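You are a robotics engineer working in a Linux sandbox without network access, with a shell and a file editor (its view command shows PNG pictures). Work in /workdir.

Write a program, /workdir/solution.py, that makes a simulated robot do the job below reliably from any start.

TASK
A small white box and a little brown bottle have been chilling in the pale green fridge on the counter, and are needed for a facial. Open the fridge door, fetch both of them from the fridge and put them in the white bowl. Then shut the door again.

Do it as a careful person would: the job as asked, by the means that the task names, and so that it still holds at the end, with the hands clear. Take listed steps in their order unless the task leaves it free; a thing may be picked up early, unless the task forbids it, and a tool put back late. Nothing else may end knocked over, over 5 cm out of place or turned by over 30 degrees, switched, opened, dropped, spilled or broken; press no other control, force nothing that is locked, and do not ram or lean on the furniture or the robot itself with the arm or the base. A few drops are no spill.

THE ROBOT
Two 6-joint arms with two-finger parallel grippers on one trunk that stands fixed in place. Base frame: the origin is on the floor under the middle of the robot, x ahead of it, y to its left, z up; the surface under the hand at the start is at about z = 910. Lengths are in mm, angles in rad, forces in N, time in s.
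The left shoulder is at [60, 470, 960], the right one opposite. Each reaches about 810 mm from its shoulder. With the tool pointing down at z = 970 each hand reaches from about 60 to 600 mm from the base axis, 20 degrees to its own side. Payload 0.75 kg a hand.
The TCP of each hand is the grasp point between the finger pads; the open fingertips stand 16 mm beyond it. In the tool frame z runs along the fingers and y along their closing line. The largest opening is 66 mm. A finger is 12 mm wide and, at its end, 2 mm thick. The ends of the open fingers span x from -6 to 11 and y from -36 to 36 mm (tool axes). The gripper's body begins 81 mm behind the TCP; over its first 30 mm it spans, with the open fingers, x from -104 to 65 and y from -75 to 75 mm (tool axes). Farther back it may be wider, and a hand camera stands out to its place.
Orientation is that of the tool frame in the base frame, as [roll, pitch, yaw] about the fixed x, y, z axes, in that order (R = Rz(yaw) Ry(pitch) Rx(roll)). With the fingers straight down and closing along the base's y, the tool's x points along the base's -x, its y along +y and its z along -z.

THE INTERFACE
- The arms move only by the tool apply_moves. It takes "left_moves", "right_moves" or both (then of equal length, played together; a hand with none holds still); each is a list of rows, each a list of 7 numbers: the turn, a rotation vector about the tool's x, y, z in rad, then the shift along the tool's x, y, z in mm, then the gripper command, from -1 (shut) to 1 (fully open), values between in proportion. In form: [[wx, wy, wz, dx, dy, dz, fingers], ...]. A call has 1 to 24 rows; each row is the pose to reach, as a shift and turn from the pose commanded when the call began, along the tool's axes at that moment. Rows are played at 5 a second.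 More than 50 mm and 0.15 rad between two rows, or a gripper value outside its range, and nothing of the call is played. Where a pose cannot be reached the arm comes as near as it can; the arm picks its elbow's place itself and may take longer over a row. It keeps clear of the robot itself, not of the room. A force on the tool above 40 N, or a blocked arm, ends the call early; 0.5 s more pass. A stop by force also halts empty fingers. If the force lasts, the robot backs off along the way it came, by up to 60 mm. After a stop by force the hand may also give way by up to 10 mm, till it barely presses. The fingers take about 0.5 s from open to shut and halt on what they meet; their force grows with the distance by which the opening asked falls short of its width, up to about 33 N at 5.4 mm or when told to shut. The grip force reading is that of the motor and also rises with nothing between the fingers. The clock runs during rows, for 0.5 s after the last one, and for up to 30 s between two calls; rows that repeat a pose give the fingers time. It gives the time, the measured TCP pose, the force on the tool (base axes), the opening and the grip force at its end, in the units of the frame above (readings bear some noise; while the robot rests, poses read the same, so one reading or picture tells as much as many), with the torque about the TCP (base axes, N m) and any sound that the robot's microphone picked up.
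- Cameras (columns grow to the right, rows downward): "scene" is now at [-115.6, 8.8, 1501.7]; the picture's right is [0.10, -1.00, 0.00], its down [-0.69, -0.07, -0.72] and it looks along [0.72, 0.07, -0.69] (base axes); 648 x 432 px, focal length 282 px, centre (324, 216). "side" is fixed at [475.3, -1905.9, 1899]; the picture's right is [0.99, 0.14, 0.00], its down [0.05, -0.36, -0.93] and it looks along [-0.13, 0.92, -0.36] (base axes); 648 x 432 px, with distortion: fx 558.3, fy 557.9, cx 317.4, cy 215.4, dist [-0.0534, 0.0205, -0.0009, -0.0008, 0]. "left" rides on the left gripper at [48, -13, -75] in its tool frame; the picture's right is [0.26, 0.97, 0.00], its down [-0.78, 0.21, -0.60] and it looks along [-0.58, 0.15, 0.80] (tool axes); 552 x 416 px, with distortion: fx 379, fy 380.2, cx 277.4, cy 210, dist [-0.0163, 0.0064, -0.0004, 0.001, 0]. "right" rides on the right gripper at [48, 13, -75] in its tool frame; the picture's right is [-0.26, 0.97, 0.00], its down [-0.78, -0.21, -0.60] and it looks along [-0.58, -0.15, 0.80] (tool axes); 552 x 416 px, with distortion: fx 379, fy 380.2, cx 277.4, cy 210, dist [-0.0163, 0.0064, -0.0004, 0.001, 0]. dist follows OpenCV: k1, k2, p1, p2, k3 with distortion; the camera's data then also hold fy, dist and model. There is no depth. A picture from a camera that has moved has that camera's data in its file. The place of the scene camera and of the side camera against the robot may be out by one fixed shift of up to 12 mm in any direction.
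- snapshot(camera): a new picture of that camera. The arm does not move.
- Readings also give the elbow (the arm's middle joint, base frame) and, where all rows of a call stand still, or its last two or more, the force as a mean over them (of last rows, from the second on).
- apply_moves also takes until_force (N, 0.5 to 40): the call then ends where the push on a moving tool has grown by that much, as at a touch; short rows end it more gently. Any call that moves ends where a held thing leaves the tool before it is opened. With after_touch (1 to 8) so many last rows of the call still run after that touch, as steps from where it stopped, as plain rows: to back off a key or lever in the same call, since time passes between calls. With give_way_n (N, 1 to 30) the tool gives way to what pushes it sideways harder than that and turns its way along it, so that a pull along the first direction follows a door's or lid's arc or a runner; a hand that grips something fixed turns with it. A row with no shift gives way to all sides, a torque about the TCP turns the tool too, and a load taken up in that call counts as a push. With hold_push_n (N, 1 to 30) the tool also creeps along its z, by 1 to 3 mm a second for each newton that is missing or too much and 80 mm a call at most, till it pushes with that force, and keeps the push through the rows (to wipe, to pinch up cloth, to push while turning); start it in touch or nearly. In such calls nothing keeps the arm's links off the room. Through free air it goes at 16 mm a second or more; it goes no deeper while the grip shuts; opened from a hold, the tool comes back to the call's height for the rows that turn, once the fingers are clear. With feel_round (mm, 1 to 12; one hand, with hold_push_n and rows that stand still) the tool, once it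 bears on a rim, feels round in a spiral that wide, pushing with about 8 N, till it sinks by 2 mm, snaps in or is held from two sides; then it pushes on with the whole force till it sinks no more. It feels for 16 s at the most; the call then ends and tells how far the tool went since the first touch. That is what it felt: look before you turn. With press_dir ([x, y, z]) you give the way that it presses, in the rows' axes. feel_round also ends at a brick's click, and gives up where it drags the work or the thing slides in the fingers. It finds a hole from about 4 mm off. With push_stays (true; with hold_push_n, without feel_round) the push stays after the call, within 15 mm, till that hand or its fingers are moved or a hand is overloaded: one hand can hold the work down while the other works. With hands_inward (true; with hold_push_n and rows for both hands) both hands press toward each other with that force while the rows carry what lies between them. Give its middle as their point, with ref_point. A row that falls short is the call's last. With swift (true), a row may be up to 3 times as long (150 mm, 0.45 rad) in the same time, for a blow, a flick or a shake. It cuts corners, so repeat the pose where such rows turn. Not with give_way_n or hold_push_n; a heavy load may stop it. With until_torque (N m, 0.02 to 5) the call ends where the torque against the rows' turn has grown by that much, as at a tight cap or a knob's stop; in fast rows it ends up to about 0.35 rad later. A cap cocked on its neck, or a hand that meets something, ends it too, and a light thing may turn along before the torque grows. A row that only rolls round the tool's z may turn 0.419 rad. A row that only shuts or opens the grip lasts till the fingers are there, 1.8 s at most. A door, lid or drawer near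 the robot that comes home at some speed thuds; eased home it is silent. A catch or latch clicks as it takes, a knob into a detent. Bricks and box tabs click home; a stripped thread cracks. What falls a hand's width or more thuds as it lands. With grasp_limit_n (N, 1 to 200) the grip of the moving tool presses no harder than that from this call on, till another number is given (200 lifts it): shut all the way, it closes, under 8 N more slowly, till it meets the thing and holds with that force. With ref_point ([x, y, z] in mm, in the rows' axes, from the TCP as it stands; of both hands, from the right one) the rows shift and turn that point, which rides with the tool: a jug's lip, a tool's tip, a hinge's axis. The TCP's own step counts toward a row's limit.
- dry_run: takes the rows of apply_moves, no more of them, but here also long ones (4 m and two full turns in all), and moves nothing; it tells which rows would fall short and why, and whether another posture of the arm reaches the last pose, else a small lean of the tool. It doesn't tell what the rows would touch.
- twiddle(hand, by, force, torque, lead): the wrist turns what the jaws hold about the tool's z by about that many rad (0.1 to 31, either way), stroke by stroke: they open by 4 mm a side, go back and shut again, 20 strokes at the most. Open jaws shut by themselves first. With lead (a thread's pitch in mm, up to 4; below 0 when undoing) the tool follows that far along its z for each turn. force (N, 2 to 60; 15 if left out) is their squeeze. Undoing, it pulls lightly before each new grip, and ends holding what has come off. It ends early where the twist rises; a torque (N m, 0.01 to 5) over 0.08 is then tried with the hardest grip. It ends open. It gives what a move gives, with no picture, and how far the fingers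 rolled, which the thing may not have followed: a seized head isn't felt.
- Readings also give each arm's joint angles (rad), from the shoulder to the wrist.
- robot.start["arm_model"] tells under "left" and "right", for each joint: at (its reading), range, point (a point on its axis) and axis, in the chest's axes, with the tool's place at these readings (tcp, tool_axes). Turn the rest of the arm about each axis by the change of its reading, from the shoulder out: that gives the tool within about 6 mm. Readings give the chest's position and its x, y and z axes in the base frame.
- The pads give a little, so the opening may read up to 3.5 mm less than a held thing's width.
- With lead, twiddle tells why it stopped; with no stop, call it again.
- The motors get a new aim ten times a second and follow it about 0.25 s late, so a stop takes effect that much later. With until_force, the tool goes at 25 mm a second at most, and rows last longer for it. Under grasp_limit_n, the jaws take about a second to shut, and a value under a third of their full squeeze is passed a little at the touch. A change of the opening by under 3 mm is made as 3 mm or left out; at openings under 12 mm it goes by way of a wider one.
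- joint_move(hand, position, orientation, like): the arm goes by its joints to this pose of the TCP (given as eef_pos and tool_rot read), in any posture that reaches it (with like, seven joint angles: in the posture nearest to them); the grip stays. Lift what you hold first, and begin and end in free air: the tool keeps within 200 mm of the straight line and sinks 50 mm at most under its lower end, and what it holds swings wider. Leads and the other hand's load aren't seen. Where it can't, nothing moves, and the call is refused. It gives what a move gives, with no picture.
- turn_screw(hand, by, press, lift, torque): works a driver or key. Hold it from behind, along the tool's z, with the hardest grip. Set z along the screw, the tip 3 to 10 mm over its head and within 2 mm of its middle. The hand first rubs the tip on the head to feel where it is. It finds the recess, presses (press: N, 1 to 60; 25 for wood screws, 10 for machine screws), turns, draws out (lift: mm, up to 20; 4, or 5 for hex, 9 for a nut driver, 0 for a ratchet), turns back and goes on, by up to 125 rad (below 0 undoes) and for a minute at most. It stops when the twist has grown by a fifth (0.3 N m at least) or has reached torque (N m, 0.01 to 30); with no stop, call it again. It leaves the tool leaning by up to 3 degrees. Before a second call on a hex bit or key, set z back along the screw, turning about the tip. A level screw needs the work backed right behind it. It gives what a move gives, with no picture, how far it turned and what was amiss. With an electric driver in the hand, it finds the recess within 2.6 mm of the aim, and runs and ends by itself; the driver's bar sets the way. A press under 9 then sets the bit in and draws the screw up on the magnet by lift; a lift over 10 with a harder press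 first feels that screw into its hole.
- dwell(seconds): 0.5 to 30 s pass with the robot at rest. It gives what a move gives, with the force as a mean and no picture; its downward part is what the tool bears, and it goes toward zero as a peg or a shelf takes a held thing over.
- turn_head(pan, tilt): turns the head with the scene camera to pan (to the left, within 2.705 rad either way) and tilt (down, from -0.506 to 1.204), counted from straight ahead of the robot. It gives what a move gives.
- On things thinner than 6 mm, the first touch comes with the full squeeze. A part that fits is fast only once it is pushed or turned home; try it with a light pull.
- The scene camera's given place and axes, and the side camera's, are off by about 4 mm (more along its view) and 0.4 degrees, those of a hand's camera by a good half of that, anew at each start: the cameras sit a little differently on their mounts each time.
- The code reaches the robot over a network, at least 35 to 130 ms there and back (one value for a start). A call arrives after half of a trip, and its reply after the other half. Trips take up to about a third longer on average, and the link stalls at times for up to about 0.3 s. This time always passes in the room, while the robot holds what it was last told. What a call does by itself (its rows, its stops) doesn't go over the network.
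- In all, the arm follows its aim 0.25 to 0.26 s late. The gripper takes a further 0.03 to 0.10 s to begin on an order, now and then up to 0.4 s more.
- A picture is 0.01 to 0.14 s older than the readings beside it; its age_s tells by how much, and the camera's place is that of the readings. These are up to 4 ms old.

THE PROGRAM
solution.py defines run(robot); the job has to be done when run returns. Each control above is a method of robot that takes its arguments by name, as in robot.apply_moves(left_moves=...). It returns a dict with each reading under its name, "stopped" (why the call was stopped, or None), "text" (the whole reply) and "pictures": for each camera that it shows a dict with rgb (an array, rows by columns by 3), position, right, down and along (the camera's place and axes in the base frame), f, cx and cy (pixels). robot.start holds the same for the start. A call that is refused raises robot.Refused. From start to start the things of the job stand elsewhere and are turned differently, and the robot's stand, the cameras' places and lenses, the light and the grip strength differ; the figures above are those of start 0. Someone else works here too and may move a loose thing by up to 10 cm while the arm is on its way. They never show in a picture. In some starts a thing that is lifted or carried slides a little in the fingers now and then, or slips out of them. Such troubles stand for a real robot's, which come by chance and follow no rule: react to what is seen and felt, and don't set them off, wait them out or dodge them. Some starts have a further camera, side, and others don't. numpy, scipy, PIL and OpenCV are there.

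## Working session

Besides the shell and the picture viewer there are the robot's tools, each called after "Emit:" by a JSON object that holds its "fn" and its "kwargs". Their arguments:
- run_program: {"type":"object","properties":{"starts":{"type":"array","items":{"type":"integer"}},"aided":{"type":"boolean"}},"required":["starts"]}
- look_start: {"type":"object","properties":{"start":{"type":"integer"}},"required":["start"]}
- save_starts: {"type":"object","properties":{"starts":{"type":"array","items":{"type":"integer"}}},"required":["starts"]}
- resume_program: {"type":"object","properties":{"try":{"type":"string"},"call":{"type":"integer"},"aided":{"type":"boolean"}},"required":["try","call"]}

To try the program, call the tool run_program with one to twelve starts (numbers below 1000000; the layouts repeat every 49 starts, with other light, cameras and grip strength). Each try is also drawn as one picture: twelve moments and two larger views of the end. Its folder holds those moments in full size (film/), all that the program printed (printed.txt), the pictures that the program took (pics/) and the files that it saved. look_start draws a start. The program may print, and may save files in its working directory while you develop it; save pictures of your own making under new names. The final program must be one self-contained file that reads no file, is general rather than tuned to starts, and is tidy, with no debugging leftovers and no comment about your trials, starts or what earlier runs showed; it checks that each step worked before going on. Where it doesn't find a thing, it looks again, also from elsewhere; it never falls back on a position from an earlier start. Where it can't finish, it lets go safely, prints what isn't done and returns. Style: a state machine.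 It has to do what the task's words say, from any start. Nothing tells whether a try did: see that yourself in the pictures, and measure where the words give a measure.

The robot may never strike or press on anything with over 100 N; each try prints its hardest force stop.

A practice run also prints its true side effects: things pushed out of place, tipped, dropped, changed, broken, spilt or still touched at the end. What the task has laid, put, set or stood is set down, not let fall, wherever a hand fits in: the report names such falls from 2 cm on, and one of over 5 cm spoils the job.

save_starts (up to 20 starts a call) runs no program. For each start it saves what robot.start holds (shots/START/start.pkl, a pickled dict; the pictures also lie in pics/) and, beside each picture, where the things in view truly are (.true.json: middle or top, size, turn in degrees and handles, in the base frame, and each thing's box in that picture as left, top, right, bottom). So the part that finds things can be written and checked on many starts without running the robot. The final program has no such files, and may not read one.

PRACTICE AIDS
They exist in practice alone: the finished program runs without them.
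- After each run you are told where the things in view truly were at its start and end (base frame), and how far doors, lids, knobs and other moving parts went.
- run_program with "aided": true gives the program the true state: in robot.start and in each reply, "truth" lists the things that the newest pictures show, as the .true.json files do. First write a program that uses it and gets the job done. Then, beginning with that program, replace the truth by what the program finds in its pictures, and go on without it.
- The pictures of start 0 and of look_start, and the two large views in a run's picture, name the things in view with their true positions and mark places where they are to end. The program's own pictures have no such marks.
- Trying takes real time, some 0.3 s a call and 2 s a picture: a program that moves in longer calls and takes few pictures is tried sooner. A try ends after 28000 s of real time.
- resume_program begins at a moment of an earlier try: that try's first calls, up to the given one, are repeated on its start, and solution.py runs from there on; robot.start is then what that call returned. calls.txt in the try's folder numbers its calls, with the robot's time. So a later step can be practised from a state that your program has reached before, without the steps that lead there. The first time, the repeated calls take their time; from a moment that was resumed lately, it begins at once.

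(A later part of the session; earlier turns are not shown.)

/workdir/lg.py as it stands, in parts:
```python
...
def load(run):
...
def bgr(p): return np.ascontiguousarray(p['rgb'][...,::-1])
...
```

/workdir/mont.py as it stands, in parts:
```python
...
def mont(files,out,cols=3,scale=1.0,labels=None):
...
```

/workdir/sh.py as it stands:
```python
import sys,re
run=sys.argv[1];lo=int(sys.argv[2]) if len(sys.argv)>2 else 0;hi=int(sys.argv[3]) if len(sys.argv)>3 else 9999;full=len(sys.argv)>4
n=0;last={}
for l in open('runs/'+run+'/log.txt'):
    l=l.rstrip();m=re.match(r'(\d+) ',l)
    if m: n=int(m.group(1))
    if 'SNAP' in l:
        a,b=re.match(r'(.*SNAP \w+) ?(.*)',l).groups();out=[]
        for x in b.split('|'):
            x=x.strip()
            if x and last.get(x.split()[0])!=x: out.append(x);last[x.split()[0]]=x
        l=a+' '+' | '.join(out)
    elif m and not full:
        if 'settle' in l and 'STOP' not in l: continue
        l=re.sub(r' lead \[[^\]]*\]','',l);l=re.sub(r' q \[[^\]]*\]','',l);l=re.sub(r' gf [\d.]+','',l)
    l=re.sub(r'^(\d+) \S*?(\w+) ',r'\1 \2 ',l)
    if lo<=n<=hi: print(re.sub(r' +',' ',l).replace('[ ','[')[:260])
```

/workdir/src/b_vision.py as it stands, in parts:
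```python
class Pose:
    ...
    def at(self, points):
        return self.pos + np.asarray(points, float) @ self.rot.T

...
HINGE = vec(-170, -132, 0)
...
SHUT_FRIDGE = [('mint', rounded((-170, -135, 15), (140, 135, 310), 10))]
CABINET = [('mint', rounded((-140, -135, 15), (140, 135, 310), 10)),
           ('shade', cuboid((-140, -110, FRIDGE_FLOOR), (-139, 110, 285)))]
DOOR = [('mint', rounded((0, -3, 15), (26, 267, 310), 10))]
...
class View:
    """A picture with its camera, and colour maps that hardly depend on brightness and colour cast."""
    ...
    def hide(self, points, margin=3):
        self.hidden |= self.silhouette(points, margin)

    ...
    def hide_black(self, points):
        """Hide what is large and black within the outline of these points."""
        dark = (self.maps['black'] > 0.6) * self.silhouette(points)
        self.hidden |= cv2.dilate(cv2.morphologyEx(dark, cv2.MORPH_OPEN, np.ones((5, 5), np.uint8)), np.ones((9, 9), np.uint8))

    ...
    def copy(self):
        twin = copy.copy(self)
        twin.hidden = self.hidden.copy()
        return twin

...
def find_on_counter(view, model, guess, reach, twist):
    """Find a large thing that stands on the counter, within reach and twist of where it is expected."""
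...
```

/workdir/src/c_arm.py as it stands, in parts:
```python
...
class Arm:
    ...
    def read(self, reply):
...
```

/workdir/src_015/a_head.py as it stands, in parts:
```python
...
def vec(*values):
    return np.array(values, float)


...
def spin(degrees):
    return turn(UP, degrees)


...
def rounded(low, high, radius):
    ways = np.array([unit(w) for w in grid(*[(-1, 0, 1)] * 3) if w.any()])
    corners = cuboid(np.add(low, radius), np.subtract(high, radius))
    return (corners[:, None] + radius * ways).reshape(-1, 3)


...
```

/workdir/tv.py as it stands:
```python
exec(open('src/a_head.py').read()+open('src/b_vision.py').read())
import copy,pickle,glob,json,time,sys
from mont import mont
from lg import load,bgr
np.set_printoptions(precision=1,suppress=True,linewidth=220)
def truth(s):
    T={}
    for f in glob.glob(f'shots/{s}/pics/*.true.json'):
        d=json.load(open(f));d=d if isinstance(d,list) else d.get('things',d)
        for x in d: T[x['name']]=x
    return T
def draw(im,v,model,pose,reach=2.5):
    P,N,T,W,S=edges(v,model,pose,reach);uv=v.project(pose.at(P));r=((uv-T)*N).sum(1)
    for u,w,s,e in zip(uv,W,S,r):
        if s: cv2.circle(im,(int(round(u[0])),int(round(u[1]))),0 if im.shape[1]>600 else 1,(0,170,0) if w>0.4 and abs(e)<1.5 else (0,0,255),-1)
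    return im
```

```bash
cd /workdir && python3 sh.py 017_start46 0 100 | cut -c1-220
```

```text
== survey
1 travel l t2 at [262. 451.4 1202.5] err [2. 1.4 2.5] F [8.1 -1.8 13.1] w 65.9
2 travel r t4 at [261.3 -452.5 1203.7] err [1.3 -2.5 3.7] F [9. 2.1 12.4] w 65.9
4 overview SNAP scene door [463, -49, 1070] 0.0 | bowl [429, 246, 938] -179.0 | fridge [620, -50, 1065] -90.0
 fridge [603.8 -50.1 910. ] 0.4 q0.46 s0.23
 see_bowl [416.8 244. 910. ] q0.85 s0.68
== clear_way
 lack -83.0
== open_door
5 travel r t7 at [260.9 -452.7 1203.7] err [0.9 -2.7 3.7] F [7.2 1.3 11.5] w 65.9
 far look 230 leeway 55
6 sight_handle r t10 at [187.6 -26.2 1080.6] err [-1.4 -6.2 5.6] F [1.2 -15.6 -4.5] w 65.9
7 look SNAP right 
 handle far [25.8 -24.4 -24.3] q0.84
8 sight_handle r t13 at [335.7 -3.6 1098.4] err [-3.4 -4.5 5.8] F [-6. -15.5 -2.7] w 65.9
10 look SNAP right 
 handle near [39.4 -12.1 -10.5] q0.66 shift [23.5 -17.3 0. ]
11 sight_handle r t15 at [371.5 21. 1080.4] err [-0.6 0.2 1.5] F [-6.6 -16.8 -2. ] w 65.9
12 look SNAP right 
 handle near [37.9 -11.7 -9.5] q0.74 shift [23. -15.7 0. ]
13 take_handle r t16 at [402.9 34.9 1068.4] err [0.4 1.2 1.5] F [-8.1 -17.9 -2.2] w 38.1
14 take_handle r t18 at [424.3 42.7 1061.1] err [-0.3 1. 2.7] F [-8.9 -17.3 -2.3] w 38.1
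15 grip r t19 at [426.2 41.8 1061.2] err [1.6 0.1 2.8] F [-8. -19.9 0.3] w 12.2
 anchor [1.6 0.1 0. ] shift [24.6 -15.6 0. ] angle 0.0
16 unlatch r t19 at [425.7 41. 1061.3] err [10.7 -3.3 2.9] F [16.1 19.9 7.2] w 11.9
 advance 0.5 T 7.1
17 unlatch r t20 at [424.2 40.3 1061.2] err [16.3 -6.5 2.8] F [22.9 22. 5.5] w 11.9
 advance 2.0 T 12.5
18 unlatch r t21 at [422.1 39.3 1061.2] err [21.4 -10. 2.8] F [21.5 17.2 4.9] w 11.9
 advance 4.1 T 13.1
19 unlatch r t22 at [419.4 38.2 1061. ] err [25.8 -13.6 2.6] F [21.8 10.6 3.2] w 11.9
 advance 6.8 T 15.9
20 unlatch r t22 at [416.2 37. 1061. ] err [29.8 -17.3 2.6] F [21.7 7.9 5.2] w 11.9
 advance 10.0 T 16.8
21 unlatch r t23 at [413.6 36. 1060.7] err [34.4 -20.8 2.3] F [24.7 7.8 4.4] w 11.9
 advance 12.6 T 19.6
22 unlatch r t24 at [412.2 35. 1061.2] err [24.1 -13. 2.7] F [21.2 19. 6.4] w 12.2
 advance 14.0 T 12.1
23 unlatch r t25 at [409.7 33.1 1061.8] err [19.2 -8.6 3.3] F [19.8 21.6 5.8] w 12.2
 advance 16.6 T 9.8
24 unlatch r t26 at [406.7 30.7 1062.2] err [13.6 -4.3 3.6] F [18.6 25. 6.6] w 12.2
 advance 19.6 T 7.4
25 overview SNAP scene door [454, -54, 1070] 0.1 | fridge [611, -43, 1065] -86.0
 slid 6.4 q0.23
26 grip r t27 at [406.6 30.6 1062.2] err [13.5 -4.4 3.6] F [18.4 23.7 5.4] w 12.2
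 anchor [12.8 -6.4 0. ] shift [25.5 -21.9 0. ] angle 5.0
27 swing r t29 at [357.2 16. 1046.3] err [68.3 47.9 -13.1] F [-0.6 -3. -0.6] w 0.0 STOP stopped in row 4 (right hand): the held thing left the tool; the commanded pose is now the measured one
!! open_door: the right arm was stopped: stopped in row 4 (right hand): the held thing left the tool; the commanded pose is now the measured one
== regain_door
28 relax r t30 at [357.2 16.1 1046.4] err [0. 0.1 -0.6] F [1.1 -2.5 0.6] w 0.0
29 grip r t31 at [356.9 15.9 1045.6] err [-0.3 -0.1 -1.4] F [-1.6 -4.8 -2.1] w 35.9
30 leave_handle r t32 at [292.8 -20.6 1101.5] err [3. 4.3 -8.9] F [5.4 16.8 0.4] w 35.9
31 travel r t35 at [258.3 -451.7 1203.2] err [-1.7 -1.7 3.2] F [-6.8 0.2 -14. ] w 65.9
32 travel l t36 at [260.3 451.9 1202. ] err [0.3 1.9 2. ] F [0.6 1.7 1.2] w 65.9
33 travel r t36 at [257.8 -452.9 1204.2] err [-2.2 -2.9 4.2] F [-5.2 -0.1 -9.7] w 65.9
34 overview SNAP scene door [452, -56, 1070] 0.0 | fridge [609, -42, 1065] -85.0
 see_door [435.7 -190. 910. ] 5.7 q0.46 s0.22
 see_cabinet [614.8 -99.6 910. ] 16.0 q0.06 s0.03
== clear_way
 lack -89.9
== open_door
35 travel r t37 at [257.8 -452.9 1204.3] err [-2.2 -2.9 4.3] F [-4.5 -0.7 -9.8] w 65.9
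 far look 230 leeway 49
36 sight_handle r t40 at [199.1 -71.7 1081.4] err [0.3 -5.7 6.4] F [0.9 -14.1 -3.1] w 65.9
37 look SNAP right 
 handle far [28.8 -23.5 -22.7] q0.92
38 sight_handle r t43 at [322.8 -18.5 1103. ] err [-1.8 -4.5 6.4] F [-4.9 -14.5 -3.9] w 65.9
40 look SNAP right 
 handle near [39.6 -10.2 -10.2] q0.72 shift [25.7 -15.8 0. ]
41 sight_handle r t46 at [355. 8. 1082.8] err [-0.4 -0.5 1.4] F [-5.7 -15.2 -2.9] w 65.9
42 look SNAP right 
 handle near [35.5 -11.2 -9.9] q0.75 shift [25.3 -14.7 0. ]
43 take_handle r t47 at [384.2 22.3 1070.2] err [-0.5 -0.3 2.2] F [-8.3 -17.3 -2.2] w 38.1
44 take_handle r t48 at [405.8 32.5 1061.1] err [-0. 0.6 2.6] F [-8.7 -16.8 -0.9] w 38.1
45 grip r t49 at [407.4 31.6 1061.5] err [1.6 -0.3 3. ] F [-8.9 -19. -0.4] w 12.2
 anchor [1.5 -0.4 0. ] shift [26.8 -15. 0. ] angle 5.3
46 swing r t52 at [312.6 -39.2 1065. ] err [22.4 -6.4 5.6] F [21.2 19.9 8.3] w 12.7
47 swing r t53 at [265.3 -62.6 1051.9] err [40.6 87.4 -7.6] F [-1. -3.3 -3. ] w 0.0 STOP stopped in row 3 (right hand): the held thing left the tool; the commanded pose is now the measured one
!! open_door: the right arm was stopped: stopped in row 3 (right hand): the held thing left the tool; the commanded pose is now the measured one
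== regain_door
48 relax r t54 at [265.3 -62.5 1052. ] err [0. 0.1 -1. ] F [-0.6 -3.2 -3.1] w 0.0
49 grip r t55 at [265.4 -62.5 1052.1] err [0.1 0.1 -0.9] F [-0.2 -2.3 -1.5] w 35.9
50 leave_handle r t57 at [223.4 -116. 1118.2] err [1.5 1.6 -11.3] F [1.9 1. -8.9] w 35.9
51 travel r t60 at [257.5 -451.6 1202.7] err [-2.5 -1.6 2.7] F [-6.2 1.9 -13. ] w 65.9
52 travel l t60 at [260.3 451.8 1201.9] err [0.3 1.8 1.9] F [0.6 0. 0.1] w 65.9
53 travel r t61 at [257.4 -451.9 1203.2] err [-2.6 -1.9 3.2] F [-4.7 0.8 -12.4] w 65.9
54 overview SNAP scene door [401, -93, 1070] 0.0 | fridge [536, -12, 1065] -58.0
 see_door [439. -211.3 910. ] 31.1 q0.57 s0.23
 see_cabinet [551.6 -56.1 910. ] 9.3 q0.17 s0.05
== clear_way
 lack -111.3
== open_door
55 travel r t62 at [257.5 -451.9 1203.4] err [-2.5 -1.9 3.4] F [-5.9 2. -10.2] w 65.9
 far look 230 leeway 46
56 sight_handle r t65 at [145.4 -185.4 1084.4] err [2. -1. 9.4] F [0. -0.9 8. ] w 65.9
57 look SNAP right 
 handle far [33.1 -21.4 -24.9] q0.83
58 sight_handle r t68 at [256.1 -100.4 1119.6] err [-1.9 -3.8 4.7] F [-5.4 -11. -5. ] w 65.9
60 look SNAP right 
 handle near [30.9 -6.9 -8.7] q0.81 shift [25. -12. 0.]
61 sight_handle r t70 at [274.6 -65.4 1093.2] err [-0.4 0. 0.6] F [-4.9 -12.3 -3.2] w 65.9
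62 look SNAP right 
 handle near [24.3 -13.8 -18.5] q0.66 shift [25.6 -12.9 0. ]
63 take_handle r t71 at [296.6 -46.4 1074.2] err [-0.9 0.8 1.1] F [-5.9 -13.1 -2.4] w 38.1
64 take_handle r t72 at [312.2 -32.9 1061.2] err [-1. 0.7 2. ] F [-7.1 -12.6 -1.8] w 38.1
65 grip r t74 at [316.5 -34.6 1061. ] err [3.3 -1. 1.8] F [-5.8 -13.5 -0.4] w 12.2
 anchor [2.3 -2.6 0. ] shift [28.9 -13.9 0. ] angle 30.7
66 swing r t76 at [240.8 -140.6 1064.3] err [2.8 2.8 4.8] F [4.5 7.9 6.8] w 12.2
67 swing r t78 at [221.3 -270.9 1075.1] err [-7.8 6.8 15.6] F [-15.3 0.7 15.5] w 11.9
68 swing r t80 at [221.3 -273. 1074.9] err [-8. 5.8 15.4] F [-17.2 1.7 13.5] w 11.9
69 grip r t82 at [228.4 -278.5 1063.8] err [-0.9 0.3 4.3] F [3.3 -2.6 6.9] w 26.2
== find_item
70 withdraw l t83 at [271.6 354.4 1201.8] err [-1.7 4.4 1.8] F [-6.3 4.5 -11.1] w 65.9
71 travel l t86 at [280.9 296.1 1198.4] err [7.6 -53.9 -1.6] F [2.8 -9.6 9.4] w 65.9
72 overview SNAP scene door [326, -226, 1070] 47.3 | fridge [484, -18, 1065] -45.0 | bottle [368, -72, 1005] 135.0 | box [414, -118, 1010] 135.0
 see_bowl [416.7 244.2 910. ] q0.90 s0.67
 see_cabinet [585.7 -104.8 910. ] 23.0 q0.14 s0.11
!! find_item: I can't see into the fridge
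73 grip l t87 at [280.9 295.8 1198.9] err [0.9 -4.2 -1.1] F [1.1 -10.2 6.9] w 65.9
== find_item
74 travel l t87 at [280.9 295.9 1198.8] err [0.9 -4.1 -1.2] F [2. -10.3 5.5] w 65.9
75 overview SNAP scene 
 see_bowl [416.7 244.1 910. ] q0.88 s0.67
 see_cabinet [585. -106.2 910. ] 22.6 q0.14 s0.11
!! find_item: I can't see into the fridge
76 grip l t88 at [280.9 296. 1198.7] err [0.9 -4. -1.3] F [0.8 -8.6 6.1] w 65.9
== find_item
77 travel l t89 at [280.9 296. 1198.6] err [0.9 -4. -1.4] F [0.5 -9.2 4.3] w 65.9
78 overview SNAP scene 
 see_bowl [416.8 244.2 910. ] q0.88 s0.67
 see_cabinet [585.4 -103.3 910. ] 23.5 q0.14 s0.11
!! find_item: I can't see into the fridge
79 grip l t90 at [280.9 296.1 1198.5] err [0.9 -3.9 -1.5] F [0.8 -7.6 4.4] w 65.9
== find_item
80 travel l t91 at [280.9 296.2 1198.5] err [0.9 -3.8 -1.5] F [0.7 -8.2 5.3] w 65.9
81 overview SNAP scene 
 see_bowl [416.8 244.2 910. ] q0.88 s0.67
 see_cabinet [584.6 -108.3 910. ] 21.9 q0.13 s0.11
!! find_item: I can't see into the fridge
82 grip l t92 at [280.8 296.3 1198.4] err [0.8 -3.7 -1.6] F [1.1 -7.5 3.8] w 65.9
== find_item
83 travel l t93 at [280.8 296.3 1198.4] err [0.8 -3.7 -1.6] F [1.4 -7.2 3.3] w 65.9
84 overview SNAP scene 
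 see_bowl [416.7 244.2 910. ] q0.88 s0.66
 see_cabinet [584.2 -106.3 910. ] 22.5 q0.14 s0.11
!! find_item: I can't see into the fridge
85 grip l t94 at [280.8 296.4 1198.4] err [0.8 -3.6 -1.6] F [1. -7.7 3. ] w 65.9
== find_item
86 travel l t95 at [280.8 296.4 1198.4] err [0.8 -3.6 -1.6] F [0.9 -7.3 3.8] w 65.9
87 overview SNAP scene 
 see_bowl [416.8 244.2 910. ] q0.88 s0.67
 see_cabinet [583.6 -106.6 910. ] 22.4 q0.15 s0.11
!! find_item: I can't see into the fridge
88 grip l t96 at [280.8 296.5 1198.4] err [0.8 -3.5 -1.6] F [0.5 -6.4 2.9] w 65.9
== find_item
89 travel l t97 at [280.8 296.6 1198.4] err [0.8 -3.4 -1.6] F [0.4 -6.6 3.1] w 65.9
90 overview SNAP scene 
 see_bowl [416.7 244.1 910. ] q0.88 s0.67
 see_cabinet [584.3 -108.4 910. ] 21.8 q0.14 s0.11
!! find_item: I can't see into the fridge
91 grip l t98 at [280.7 296.6 1198.4] err [0.7 -3.4 -1.6] F [0.7 -5.8 2.8] w 65.9
== find_item
92 travel l t98 at [280.5 296.9 1198.6] err [0.5 -3.1 -1.4] F [1.1 -5.2 2.3] w 65.9
93 overview SNAP scene 
 see_bowl [416.6 244.1 910. ] q0.88 s0.66
 see_cabinet [584.6 -105.4 910. ] 22.8 q0.15 s0.11
!! find_item: I can't see into the fridge
94 grip l t100 at [280.5 296.9 1198.6] err [0.5 -3.1 -1.4] F [1.3 -6.1 1.9] w 65.9
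== find_item
95 travel l t100 at [280.5 297. 1198.6] err [0.5 -3. -1.4] F [1.4 -5.9 2. ] w 65.9
96 overview SNAP scene 
 see_bowl [416.8 244.2 910. ] q0.90 s0.67
 see_cabinet [584.8 -106.2 910. ] 22.6 q0.13 s0.11
!! find_item: I can't see into the fridge
97 grip l t102 at [280.5 297. 1198.6] err [0.5 -3. -1.4] F [1.7 -5.5 1.6] w 65.9
== find_item
98 travel l t102 at [280.5 297.1 1198.6] err [0.5 -2.9 -1.4] F [1.3 -5.9 1.8] w 65.9
99 overview SNAP scene 
 see_bowl [416.7 244.1 910. ] q0.90 s0.66
 see_cabinet [584.5 -106. 910. ] 22.6 q0.14 s0.11
!! find_item: I can't see into the fridge
100 grip l t104 at [280.5 297.2 1198.7] err [0.5 -2.8 -1.3] F [1.4 -5. 1.2] w 65.9
== find_item
```

View /workdir/runs/017_start46/film.png

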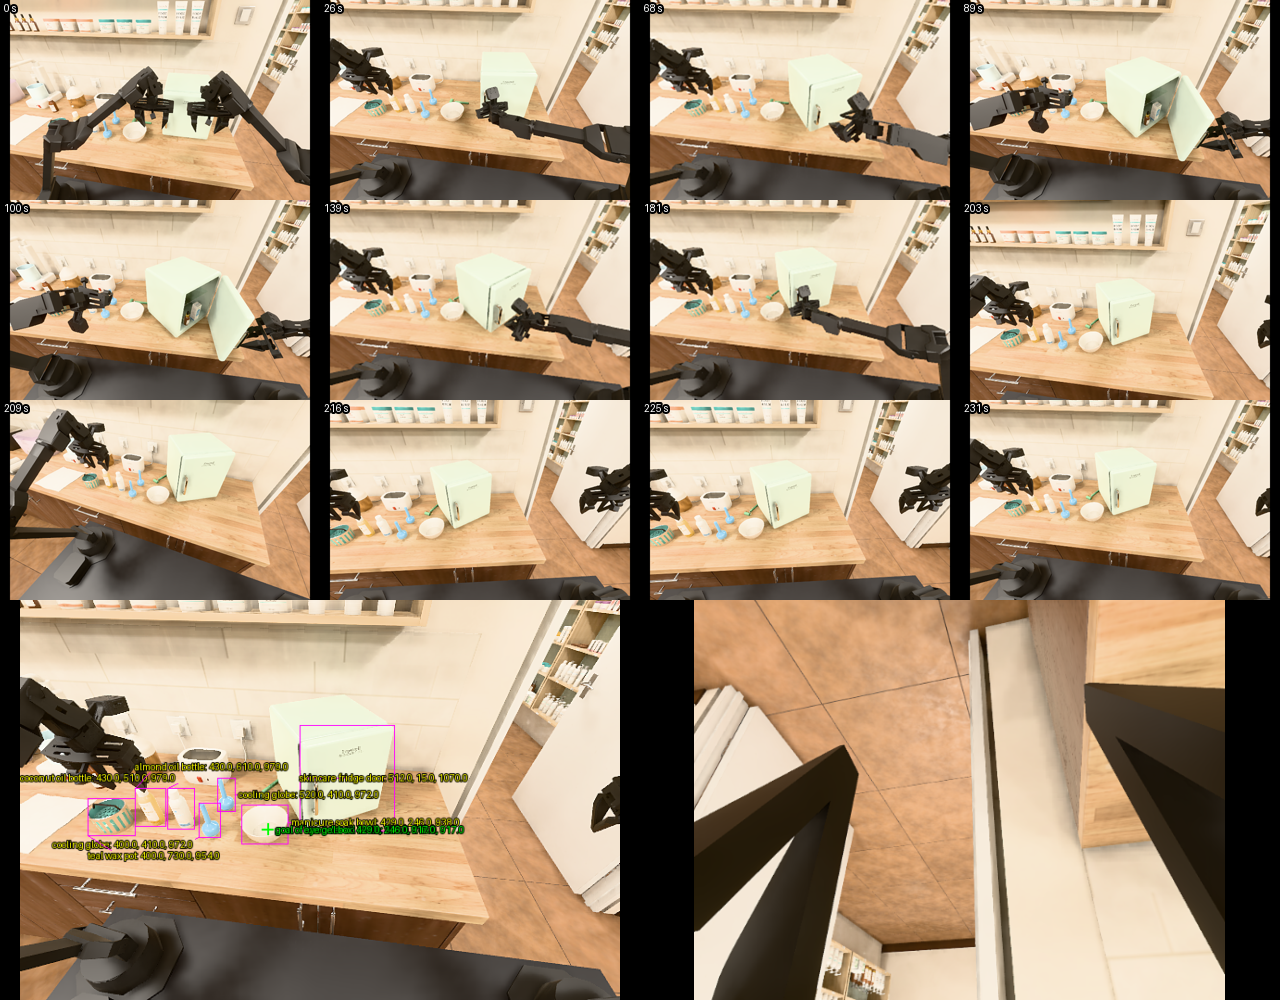

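```bash
cd /workdir && python3 sh.py 015_start46 6 30 full | cut -c1-200 | grep -v settle; for s in 0 15 8; do python3 sh.py 017_start$s | grep -E 'handle (far|near)|anchor|advance|slid|grip [rl] .* w (7|8|9|1[0-5])\.|fridge \[|==|!!|see_door|shut\?' | cut -c1-170 | grep -v -E '== (find|pick|place|check)' ; done
```

```text
6 take_handle r t10 at [287.4 12.3 1106.6] err [-3.7 -4.8 5.5] lead [0. 0. 4.] F [-4.2 -16.5 -2.9] w 65.9 gf 0.0 q [1.45, 0.24, 0.0, 1.54, -1.28, 1.07, 1.62]
8 look SNAP right 
 handle [42.1 -14.3 -16.8] q0.69
9 take_handle r t13 at [381.4 21.4 1067.5] err [-0.3 0.8 2. ] lead [2.9 3.9 -0.4] F [-7.4 -16. -1.5] w 65.9 gf 0.1 q [1.24, 0.37, 0.0, 1.48, -1.34, 0.86, 1.64]
10 look SNAP right 
 handle [38.9 -12.3 -7.8] q0.79
11 take_handle r t15 at [418.2 38.3 1061.3] err [-0. 1.3 2.2] lead [2.9 3.9 -0.4] F [-8.3 -17.4 -1.7] w 38.1 gf 0.1 q [1.18, 0.47, 0.0, 1.34, -1.32, 0.81, 1.57]
14 take_handle r t18 at [438. 44. 1050.9] err [-2.3 -1. 0.3] lead [2.2 1.4 -3.7] F [-14.1 -20.3 -1.4] w 38.1 gf 0.0 q [1.15, 0.52, 0.0, 1.29, -1.31, 0.77, 1.56]
15 grip r t19 at [438.6 45.4 1050.3] err [-1.7 0.4 -0.3] lead [2.2 1.4 -3.7] F [-9. -16. 0.2] w 9.2 gf 32.9 q [1.15, 0.53, 0.0, 1.28, -1.3, 0.77, 1.57]
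16 unlatch r t20 at [437.7 44.5 1050.1] err [10.2 -3.5 -0.5] lead [-0. -0. -3.7] F [16.8 17.9 4.5] w 8.9 gf 33.5 q [1.15, 0.53, 0.0, 1.29, -1.32, 0.78, 1.61]
 advance 0.9 T 8.0
17 unlatch r t21 at [436.3 43.7 1050.3] err [15.9 -7. -0.3] lead [-0. -0. -3.7] F [20.5 19.3 5.7] w 8.9 gf 32.6 q [1.16, 0.52, 0.0, 1.29, -1.34, 0.79, 1.62]
 advance 2.3 T 10.7
18 unlatch r t21 at [434.1 42.5 1050.2] err [20.8 -10.8 -0.4] lead [-0. -0. -3.7] F [19.5 12.7 4. ] w 9.2 gf 32.9 q [1.16, 0.52, 0.0, 1.29, -1.34, 0.81, 1.63]
 advance 4.5 T 12.5
19 unlatch r t22 at [431.7 41.2 1050.1] err [25.5 -14.8 -0.5] lead [-0. -0. -3.7] F [22. 9.5 5.5] w 9.2 gf 33.3 q [1.17, 0.52, 0.0, 1.29, -1.34, 0.83, 1.63]
 advance 6.9 T 16.1
20 unlatch r t23 at [429.5 40.3 1049.9] err [30.4 -18.3 -0.7] lead [-0. -0. -3.7] F [23.4 9.7 4. ] w 9.2 gf 33.6 q [1.18, 0.52, 0.0, 1.29, -1.34, 0.84, 1.64]
 advance 9.1 T 17.3
21 unlatch r t24 at [426.6 39.1 1050. ] err [34.7 -22.2 -0.6] lead [-0. -0. -3.7] F [21.4 1.4 1.8] w 9.2 gf 32.9 q [1.18, 0.52, 0.0, 1.29, -1.33, 0.86, 1.64]
 advance 12.0 T 18.9
22 unlatch r t25 at [418.1 38.6 1049.9] err [17.5 -13.6 -0.8] lead [-0. -0. -3.7] F [7.1 6.1 5.3] w 9.2 gf 33.3 q [1.18, 0.48, 0.0, 1.35, -1.3, 0.8, 1.61]
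 advance 20.5 T 4.0
23 unlatch r t26 at [414.4 37.8 1050.1] err [11.4 -7.7 -0.6] lead [-0. -0. -3.7] F [5.8 9.2 5.5] w 9.2 gf 33.4 q [1.18, 0.45, 0.0, 1.38, -1.28, 0.76, 1.58]
 advance 24.3 T 1.5
24 unlatch r t26 at [409. 37. 1050.6] err [3.5 -1.6 -0.2] lead [-0. -0. -3.7] F [5. 12.9 5.4] w 9.2 gf 33.0 q [1.17, 0.43, 0.0, 1.41, -1.26, 0.71, 1.56]
 advance 29.7 T -0.7
25 overview SNAP scene door [447, -52, 1070] 4.7 | fridge [615, -46, 1065] -87.0
 slid 4.8 q0.25
26 grip r t27 at [408.9 37. 1050.6] err [3.4 -1.6 -0.2] lead [-0. -0. -3.7] F [3.4 9.4 4.4] w 9.2 gf 32.4 q [1.17, 0.43, 0.0, 1.41, -1.26, 0.71, 1.56]
27 swing r t29 at [287.6 -24.7 1051.6] err [-3.9 6.6 -0. ] lead [-0. -0. -3.7] F [0.6 16.2 6.5] w 9.2 gf 33.1 q [1.22, 0.0, 0.0, 1.86, -0.67, 0.48, 0.88]
28 swing r t32 at [217.7 -143.2 1056.3] err [-13.9 8.4 4.7] lead [-0. -0. -3.7] F [-11.6 13.9 7.8] w 9.2 gf 33.1 q [1.02, -0.48, 0.0, 2.31, 0.46, 0.44, -0.52]
29 swing r t34 at [221.4 -242.6 1061.5] err [-11.9 6.3 9.9] lead [-0. -0. -3.7] F [-19.1 0.4 16.2] w 8.4 gf 33.0 q [0.4, -0.63, 0.0, 2.4, 0.98, 1.08, -1.46]
30 grip r t35 at [231. -249.6 1053.7] err [-2.3 -0.7 2.1] lead [-0. -0. -3.7] F [-3.3 1.8 5.7] w 26.7 gf 0.4 q [0.38, -0.62, 0.0, 2.4, 0.95, 1.07, -1.48]
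== find_item
== survey
4 overview SNAP scene door [463, -49, 1070] 0.0 | bowl [364, 211, 938] 3.0 | fridge [620, -50, 1065] -90.0
 fridge [630.4 -45.4 910. ] -0.1 q0.98 s0.65
== clear_way
== open_door
 handle far [1.9 -8.2 6.8] q0.93
 handle near [9. 0.4 6.5] q0.84 shift [0.1 -2.4 0. ]
 handle near [5. -0.3 3.8] q0.82 shift [-0.1 -1.7 0. ]
15 grip r t18 at [429.8 61.7 1059.7] err [0.8 -0.3 1.3] F [-6.3 -15.5 -0.4] w 9.4
 anchor [0.8 -0.3 0. ] shift [0.7 -2. 0. ] angle 0.0
 advance 0.6 T 8.4
 advance 2.1 T 9.8
 advance 4.5 T 12.6
 advance 12.3 T 8.0
 advance 19.1 T 2.3
 advance 24.0 T 0.3
 advance 29.2 T -1.3
23 overview SNAP scene door [446, -50, 1070] 6.7 | fridge [618, -49, 1065] -89.0
 slid 1.4 q0.56
24 grip r t24 at [400.4 54.8 1058.3] err [3.8 -0.4 -0.3] F [5.9 14.3 6.8] w 9.0
 anchor [3.7 -1. 0. ] shift [0.8 -3. 0. ] angle 7.1
33 look SNAP left fridge [619, -50, 1065] -89.0
43 grip l t50 at [494.4 -18.5 1034.2] err [1.2 -0. -0.6] F [-5.3 8.4 -0.2] w 11.9
== clear_way
== shut_door
95 grip r t110 at [215.1 -231.1 1050.6] err [-6.8 0.5 -8.9] F [-0.3 0.8 0.1] w 8.3
 anchor [6.2 5.2 0. ] shift [-4.3 -3.5 0. ] angle 93.5
96 grip r t111 at [215.1 -231.1 1050.6] err [-6.8 0.5 -8.9] F [0.1 0.2 -0.5] w 8.3
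 anchor [-0. -0.7 0. ] shift [-3.6 -3.4 0. ] angle 93.5
111 overview SNAP scene door [461, -53, 1070] 0.0 | fridge [619, -49, 1065] -89.0
 see_door [462.9 -181.7 910. ] 1.5 q0.71 s0.50
 shut? click True angle -0.3
== finish
== survey
4 overview SNAP scene door [513, -49, 1070] 0.0 | bowl [378, 132, 938] 133.0 | fridge [670, -50, 1065] -90.0
 fridge [666.7 -56. 910. ] -0.2 q0.97 s0.67
== clear_way
== open_door
 handle far [20. -13.8 6.1] q0.77
 handle near [31.3 -2.7 9.5] q0.87 shift [17.9 -7.2 0. ]
 handle near [26.5 -2.4 7.3] q0.85 shift [17.3 -5. 0. ]
25 grip r t30 at [483.5 50.2 1058.3] err [0.7 1.9 -0.1] F [-14.4 -23.3 -0.6] w 11.6
 anchor [0.7 1.9 0. ] shift [18. -3.2 0. ] angle 0.0
 advance 0.8 T 5.5
 advance 2.3 T 9.7
 advance 4.0 T 11.2
 advance 6.1 T 14.2
 advance 7.9 T 15.0
 advance 13.3 T 11.4
 advance 19.2 T 5.5
 advance 24.2 T 2.1
 advance 28.4 T -1.0
35 overview SNAP scene door [497, -51, 1070] 5.6 | fridge [667, -48, 1065] -88.0
 slid 4.3 q0.56
36 grip r t38 at [454.7 41.6 1057.7] err [4.4 -2.2 -0.9] F [8.5 14.9 5.9] w 11.6
 anchor [4.1 -2.7 0. ] shift [18.4 -5.9 0. ] angle 7.0
44 look SNAP left fridge [670, -51, 1065] -87.0
55 grip l t64 at [550.1 -10.2 1026.2] err [1.3 -0.7 -0.5] F [-11.3 14.6 -0.5] w 12.4
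== clear_way
== shut_door
109 grip r t127 at [267. -244.9 1054.7] err [-8.5 -0.3 -4.8] F [-3.2 0.8 0.1] w 11.6
 anchor [19.8 22.8 0. ] shift [-4.2 -8.7 0. ] angle 90.3
110 grip r t128 at [267. -244.9 1054.7] err [-8.5 -0.3 -4.8] F [-3.7 0.7 0.4] w 11.6
 anchor [0. -1.7 0. ] shift [-2.6 -8.6 0. ] angle 90.3
124 overview SNAP scene door [512, -60, 1070] 0.0 | fridge [669, -51, 1065] -86.0
 see_door [503.5 -198.6 910. ] 3.3 q0.72 s0.49
 shut? click True angle -0.1
== finish
== survey
 fridge [726.8 39.5 910. ] -0.3 q0.98 s0.66
== clear_way
== open_door
 handle far [5.3 36.3 -19.7] q0.97
11 look SNAP left fridge [720, 50, 1065] -90.0
 handle near [6. 37. -6.] q0.73 shift [5.3 37.1 0. ]
 handle near [10.9 34.4 -11.1] q0.79 shift [5.1 34.9 0. ]
17 grip l t19 at [530.9 182.4 1056.3] err [0.3 -3.4 -1.7] F [-8.6 4.2 -0.5] w 11.5
 anchor [0.3 -3.4 0. ] shift [5.5 31.5 0. ] angle 0.0
 advance 1.0 T 1.8
 advance 1.8 T 2.0
 advance 3.0 T 2.0
 advance 4.9 T 1.7
 advance 9.3 T 1.3
 advance 11.0 T 1.3
 advance 12.9 T 1.3
 advance 20.8 T 0.7
 advance 26.9 T 0.8
 advance 32.3 T 0.5
 slid 0.9 q0.64
29 grip l t28 at [497.5 176.6 1054.4] err [0.1 0.7 -3.6] F [0.1 2.1 0.2] w 11.5
 anchor [0.2 0.7 0. ] shift [5.4 32.1 0. ] angle 8.0
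 see_door [557.4 -92.2 910. ] 26.7 q0.88 s0.57
 handle far [-26.5 34.3 7.6] q0.72
 handle near [-13.4 35.7 9.3] q0.83 shift [-20.4 28.4 0. ]
 handle near [-9.1 39.1 1. ] q0.76 shift [-19.5 27.7 0. ]
46 grip r t50 at [406.8 134.6 1057.6] err [4.7 -1.7 -1.3] F [-8. -18.1 -0.4] w 11.8
 anchor [3.4 -3.7 0. ] shift [-14.8 26. 0. ] angle 28.3
== clear_way
== shut_door
117 grip r t139 at [305.2 -113.4 1060.8] err [2.8 -1.6 1.3] F [3.5 -0.2 -0.8] w 9.6
 anchor [-0.9 -7.8 0. ] shift [-7. 26.6 0. ] angle 95.2
125 overview SNAP scene door [500, 43, 1070] 27.0 | fridge [719, 50, 1065] -90.0
 see_door [556.9 -92. 910. ] 27.0 q0.89 s0.57
 handle far [2.5 37.4 -15.9] q0.93
 handle near [4.3 37.5 -8.7] q0.80 shift [2.6 37.1 0. ]
 handle near [-0.6 34. -10.4] q0.76 shift [3.1 34.9 0. ]
139 grip l t168 at [421.8 145. 1057.3] err [0.4 -0.1 -0.7] F [-4.5 5.5 0.9] w 11.5
 anchor [0.3 -0.3 0. ] shift [3.6 34.8 0. ] angle 28.5
150 overview SNAP scene door [561, 53, 1070] 0.0 | fridge [718, 50, 1065] -91.0
 see_door [554.1 -89. 910. ] -1.1 q0.73 s0.52
 shut? click True angle -0.0
== finish
```

```bash
cd /workdir && cat > t18.py <<'E'
from tv import *
exec(open('src/c_arm.py').read())
BODY=[('mint',CABINET[0][1]-HINGE)]
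def armmask(v,r):
    for side in ('left','right'):
        p,R,w,q=r['arms'][side];sh=vec(60,470*(1 if side=='left' else -1),960)
        v.hide_black(np.r_[rounded(sh-250,sh+250,250),rounded(p-200,p+200,200)])
ims=[];lab=[]
for run in sys.argv[1:]:
    F=None
    for t,c,r in load('runs/'+run):
        if c!='scene' or not any(k in t for k in ('survey','unlatch','see_door')): continue
        v=View(r['pictures'][c]);armmask(v,r);T=r['TR']
        if F is None:
            a,_,_=find_on_counter(v,SHUT_FRIDGE,Pose(vec(670,-50,910)),260,0);F,q,sc=find_on_counter(v,SHUT_FRIDGE,a,28,20);off=F.at(HINGE)-vec(*T['door']['pivot'][:2],910);continue
        ty=T['fridge']['yaw']+90;hinge=vec(*T['door']['pivot'][:2],910)+off
        door,qd,sd=find_on_counter(v,DOOR,Pose(hinge,spin(ty+T['door']['now'])),35,0 if 'unlatch' in t else 30)
        if 'unlatch' in t: door=Pose(F.at(HINGE),spin(8))
        w=v.copy();w.hide(door.at(DOOR[0][1]))
        b,q,s=find_on_counter(w,BODY,Pose(door.pos,F.rot),14 if 'unlatch' in t else 7,40)
        print(run,r['n'],t[-22:],'true yaw',ty,'door',T['door']['now'],'| door yaw %.1f q%.2f'%(door.yaw,qd),(door.pos-hinge)[:2],'| body yaw %.1f q%.2f s%.2f'%(b.yaw,q,s),(b.pos-hinge)[:2])
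        if len(ims)<8 and '46' in run: ims.append(draw(bgr(r['pictures'][c]),w,BODY,b)[40:330,230:590]);lab.append(str(r['n']))
mont(ims,'m.png',4,1.2,lab)
E
python3 t18.py 017_start46 015_start46 017_start0 017_start15 017_start8 015_start15
```

```text
017_start46 25 _door.unlatch.overview true yaw 4.0 door 0.1 | door yaw 8.0 q0.21 [-2.  6.] | body yaw -39.4 q0.30 s0.15 [-34.6  -9.1]
017_start46 34 oor.overviews.overview true yaw 5.0 door 0.0 | door yaw 5.6 q0.47 [-1.   0.2] | body yaw 34.5 q0.05 s0.03 [-4.4 -8.1]
017_start46 54 oor.overviews.overview true yaw 32.0 door 0.0 | door yaw 31.1 q0.57 [-5.6  2.9] | body yaw -38.6 q0.31 s0.14 [-22.7   0.6]
017_start46 113 oor.overviews.overview true yaw 26.0 door 0.0 | door yaw 26.0 q0.48 [-4.3  1.5] | body yaw 25.0 q0.26 s0.08 [-6.8  3.2]
017_start46 116 oor.overviews.overview true yaw 26.0 door 0.0 | door yaw 26.1 q0.49 [-4.3  1.6] | body yaw 25.0 q0.26 s0.08 [-6.5  3.3]
017_start46 135 oor.overviews.overview true yaw 47.0 door 0.0 | door yaw 46.4 q0.61 [-9.2  1.8] | body yaw 45.7 q0.27 s0.10 [-14.2  -5.9]
017_start46 164 oor.overviews.overview true yaw 31.0 door 0.0 | door yaw 30.3 q0.42 [-5.7  0.7] | body yaw 30.7 q0.17 s0.05 [-7.9 -1.4]
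017_start46 166 oor.overviews.overview true yaw 31.0 door 0.0 | door yaw 30.4 q0.47 [-4.2  1.2] | body yaw 30.3 q0.19 s0.04 [-4.5  2.4]
017_start46 169 oor.overviews.overview true yaw 31.0 door 0.0 | door yaw 30.4 q0.49 [-7.6 -0.4] | body yaw 30.5 q0.18 s0.04 [-10.   -2.5]
017_start46 172 oor.overviews.overview true yaw 31.0 door 0.0 | door yaw 30.5 q0.47 [-4.9  1.7] | body yaw 31.6 q0.19 s0.04 [-9.4 -4.8]
017_start46 176 oor.overviews.overview true yaw 31.0 door 0.0 | door yaw 30.3 q0.45 [-6.1  0.7] | body yaw 31.0 q0.16 s0.04 [-6.6 -1.3]
017_start46 178 oor.overviews.overview true yaw 31.0 door 0.0 | door yaw 30.3 q0.48 [-4.3  0.9] | body yaw 31.2 q0.19 s0.05 [-9.9 -3.5]
017_start46 181 oor.overviews.overview true yaw 31.0 door 0.0 | door yaw 30.4 q0.49 [-8.  -0.3] | body yaw 32.3 q0.18 s0.05 [-15. -12.]
017_start46 184 oor.overviews.overview true yaw 31.0 door 0.0 | door yaw 30.5 q0.48 [-4.8  1.8] | body yaw 31.4 q0.19 s0.04 [-8.7 -3.4]
017_start46 188 oor.overviews.overview true yaw 31.0 door 0.0 | door yaw 30.2 q0.44 [-6.2  0.6] | body yaw 30.6 q0.16 s0.04 [0.9 4. ]
017_start46 190 oor.overviews.overview true yaw 31.0 door 0.0 | door yaw 30.4 q0.44 [-4.3  1.3] | body yaw 30.6 q0.17 s0.04 [-4.5  0.9]
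017_start46 193 oor.overviews.overview true yaw 31.0 door 0.0 | door yaw 30.4 q0.49 [-7.8 -0.2] | body yaw 31.0 q0.19 s0.05 [-19.6  -9.6]
017_start46 196 oor.overviews.overview true yaw 31.0 door 0.0 | door yaw 30.5 q0.44 [-4.7  1.6] | body yaw 31.1 q0.15 s0.04 [6.3 6. ]
017_start46 200 oor.overviews.overview true yaw 31.0 door 0.0 | door yaw 30.3 q0.44 [-5.8  0.7] | body yaw 30.8 q0.12 s0.04 [-1.1  3. ]
017_start46 202 oor.overviews.overview true yaw 31.0 door 0.0 | door yaw 30.2 q0.46 [-4.4  1.1] | body yaw 31.3 q0.16 s0.05 [-8.9 -3.7]
017_start46 205 oor.overviews.overview true yaw 31.0 door 0.0 | door yaw 30.3 q0.49 [-7.8 -0.4] | body yaw 30.9 q0.16 s0.05 [-19.1  -9. ]
017_start46 208 oor.overviews.overview true yaw 31.0 door 0.0 | door yaw 30.5 q0.44 [-4.8  1.7] | body yaw 30.4 q0.19 s0.05 [-13.1  -2.2]
017_start46 212 oor.overviews.overview true yaw 31.0 door 0.0 | door yaw 30.2 q0.46 [-6.   0.6] | body yaw 30.1 q0.19 s0.04 [-0.4  4.9]
017_start46 214 oor.overviews.overview true yaw 31.0 door 0.0 | door yaw 30.3 q0.47 [-4.2  1. ] | body yaw 31.3 q0.16 s0.05 [-11.   -4.7]
017_start46 217 oor.overviews.overview true yaw 31.0 door 0.0 | door yaw 30.3 q0.51 [-7.6 -0.3] | body yaw 29.9 q0.16 s0.04 [-7.1  1. ]
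017_start46 220 oor.overviews.overview true yaw 31.0 door 0.0 | door yaw 30.5 q0.45 [-4.8  1.7] | body yaw 31.5 q0.18 s0.04 [-9.1 -4.3]
015_start46 25 _door.unlatch.overview true yaw 3.0 door 4.7 | door yaw 8.0 q0.26 [-1.  4.] | body yaw -41.7 q0.29 s0.15 [-24.2  -2.7]
015_start46 77 oor.overviews.overview true yaw 4.0 door 0.0 | door yaw 4.4 q0.50 [-0.8  0.7] | body yaw 32.7 q0.06 s0.02 [-2.3  6.3]
017_start0 23 _door.unlatch.overview true yaw 1.0 door 6.7 | door yaw 8.0 q0.54 [0. 2.] | body yaw 0.5 q0.74 s0.35 [-6.6  1. ]
017_start0 111 oor.overviews.overview true yaw 1.0 door 0.0 | door yaw 1.6 q0.71 [ 0.8 -0.7] | body yaw 2.0 q0.72 s0.34 [-4.6 -3.6]
017_start15 35 _door.unlatch.overview true yaw 2.0 door 5.6 | door yaw 8.0 q0.57 [-1.  3.] | body yaw 1.4 q0.75 s0.38 [-14.3  -0.9]
017_start15 124 oor.overviews.overview true yaw 4.0 door 0.0 | door yaw 3.5 q0.72 [-0.3 -0.3] | body yaw 3.4 q0.74 s0.38 [-13.   -2.1]
017_start8 28 _door.unlatch.overview true yaw 0.0 door 7.2 | door yaw 8.0 q0.63 [0. 0.] | body yaw -0.2 q0.71 s0.35 [-15.   0.]
017_start8 35 oor.overviews.overview true yaw 0.0 door 26.6 | door yaw 26.5 q0.88 [ 0.9 -0.6] | body yaw 0.1 q0.80 s0.38 [-12.7  -1.4]
017_start8 125 oor.overviews.overview true yaw 0.0 door 27.0 | door yaw 27.0 q0.89 [ 1.7 -1.2] | body yaw 0.0 q0.80 s0.37 [-13.6  -2.1]
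017_start8 150 oor.overviews.overview true yaw -1.0 door 0.0 | door yaw -1.0 q0.73 [ 2.3 -0.3] | body yaw -0.9 q0.69 s0.34 [-15.   -0.9]
015_start15 34 _door.unlatch.overview true yaw 0.0 door 6.3 | door yaw 8.0 q0.53 [ 3. -3.] | body yaw 0.4 q0.74 s0.38 [-13.1  -1.5]
015_start15 116 oor.overviews.overview true yaw 10.0 door 0.0 | door yaw 9.5 q0.68 [-2.9  1.7] | body yaw 10.6 q0.98 s0.42 [-13.3  -3.9]
```

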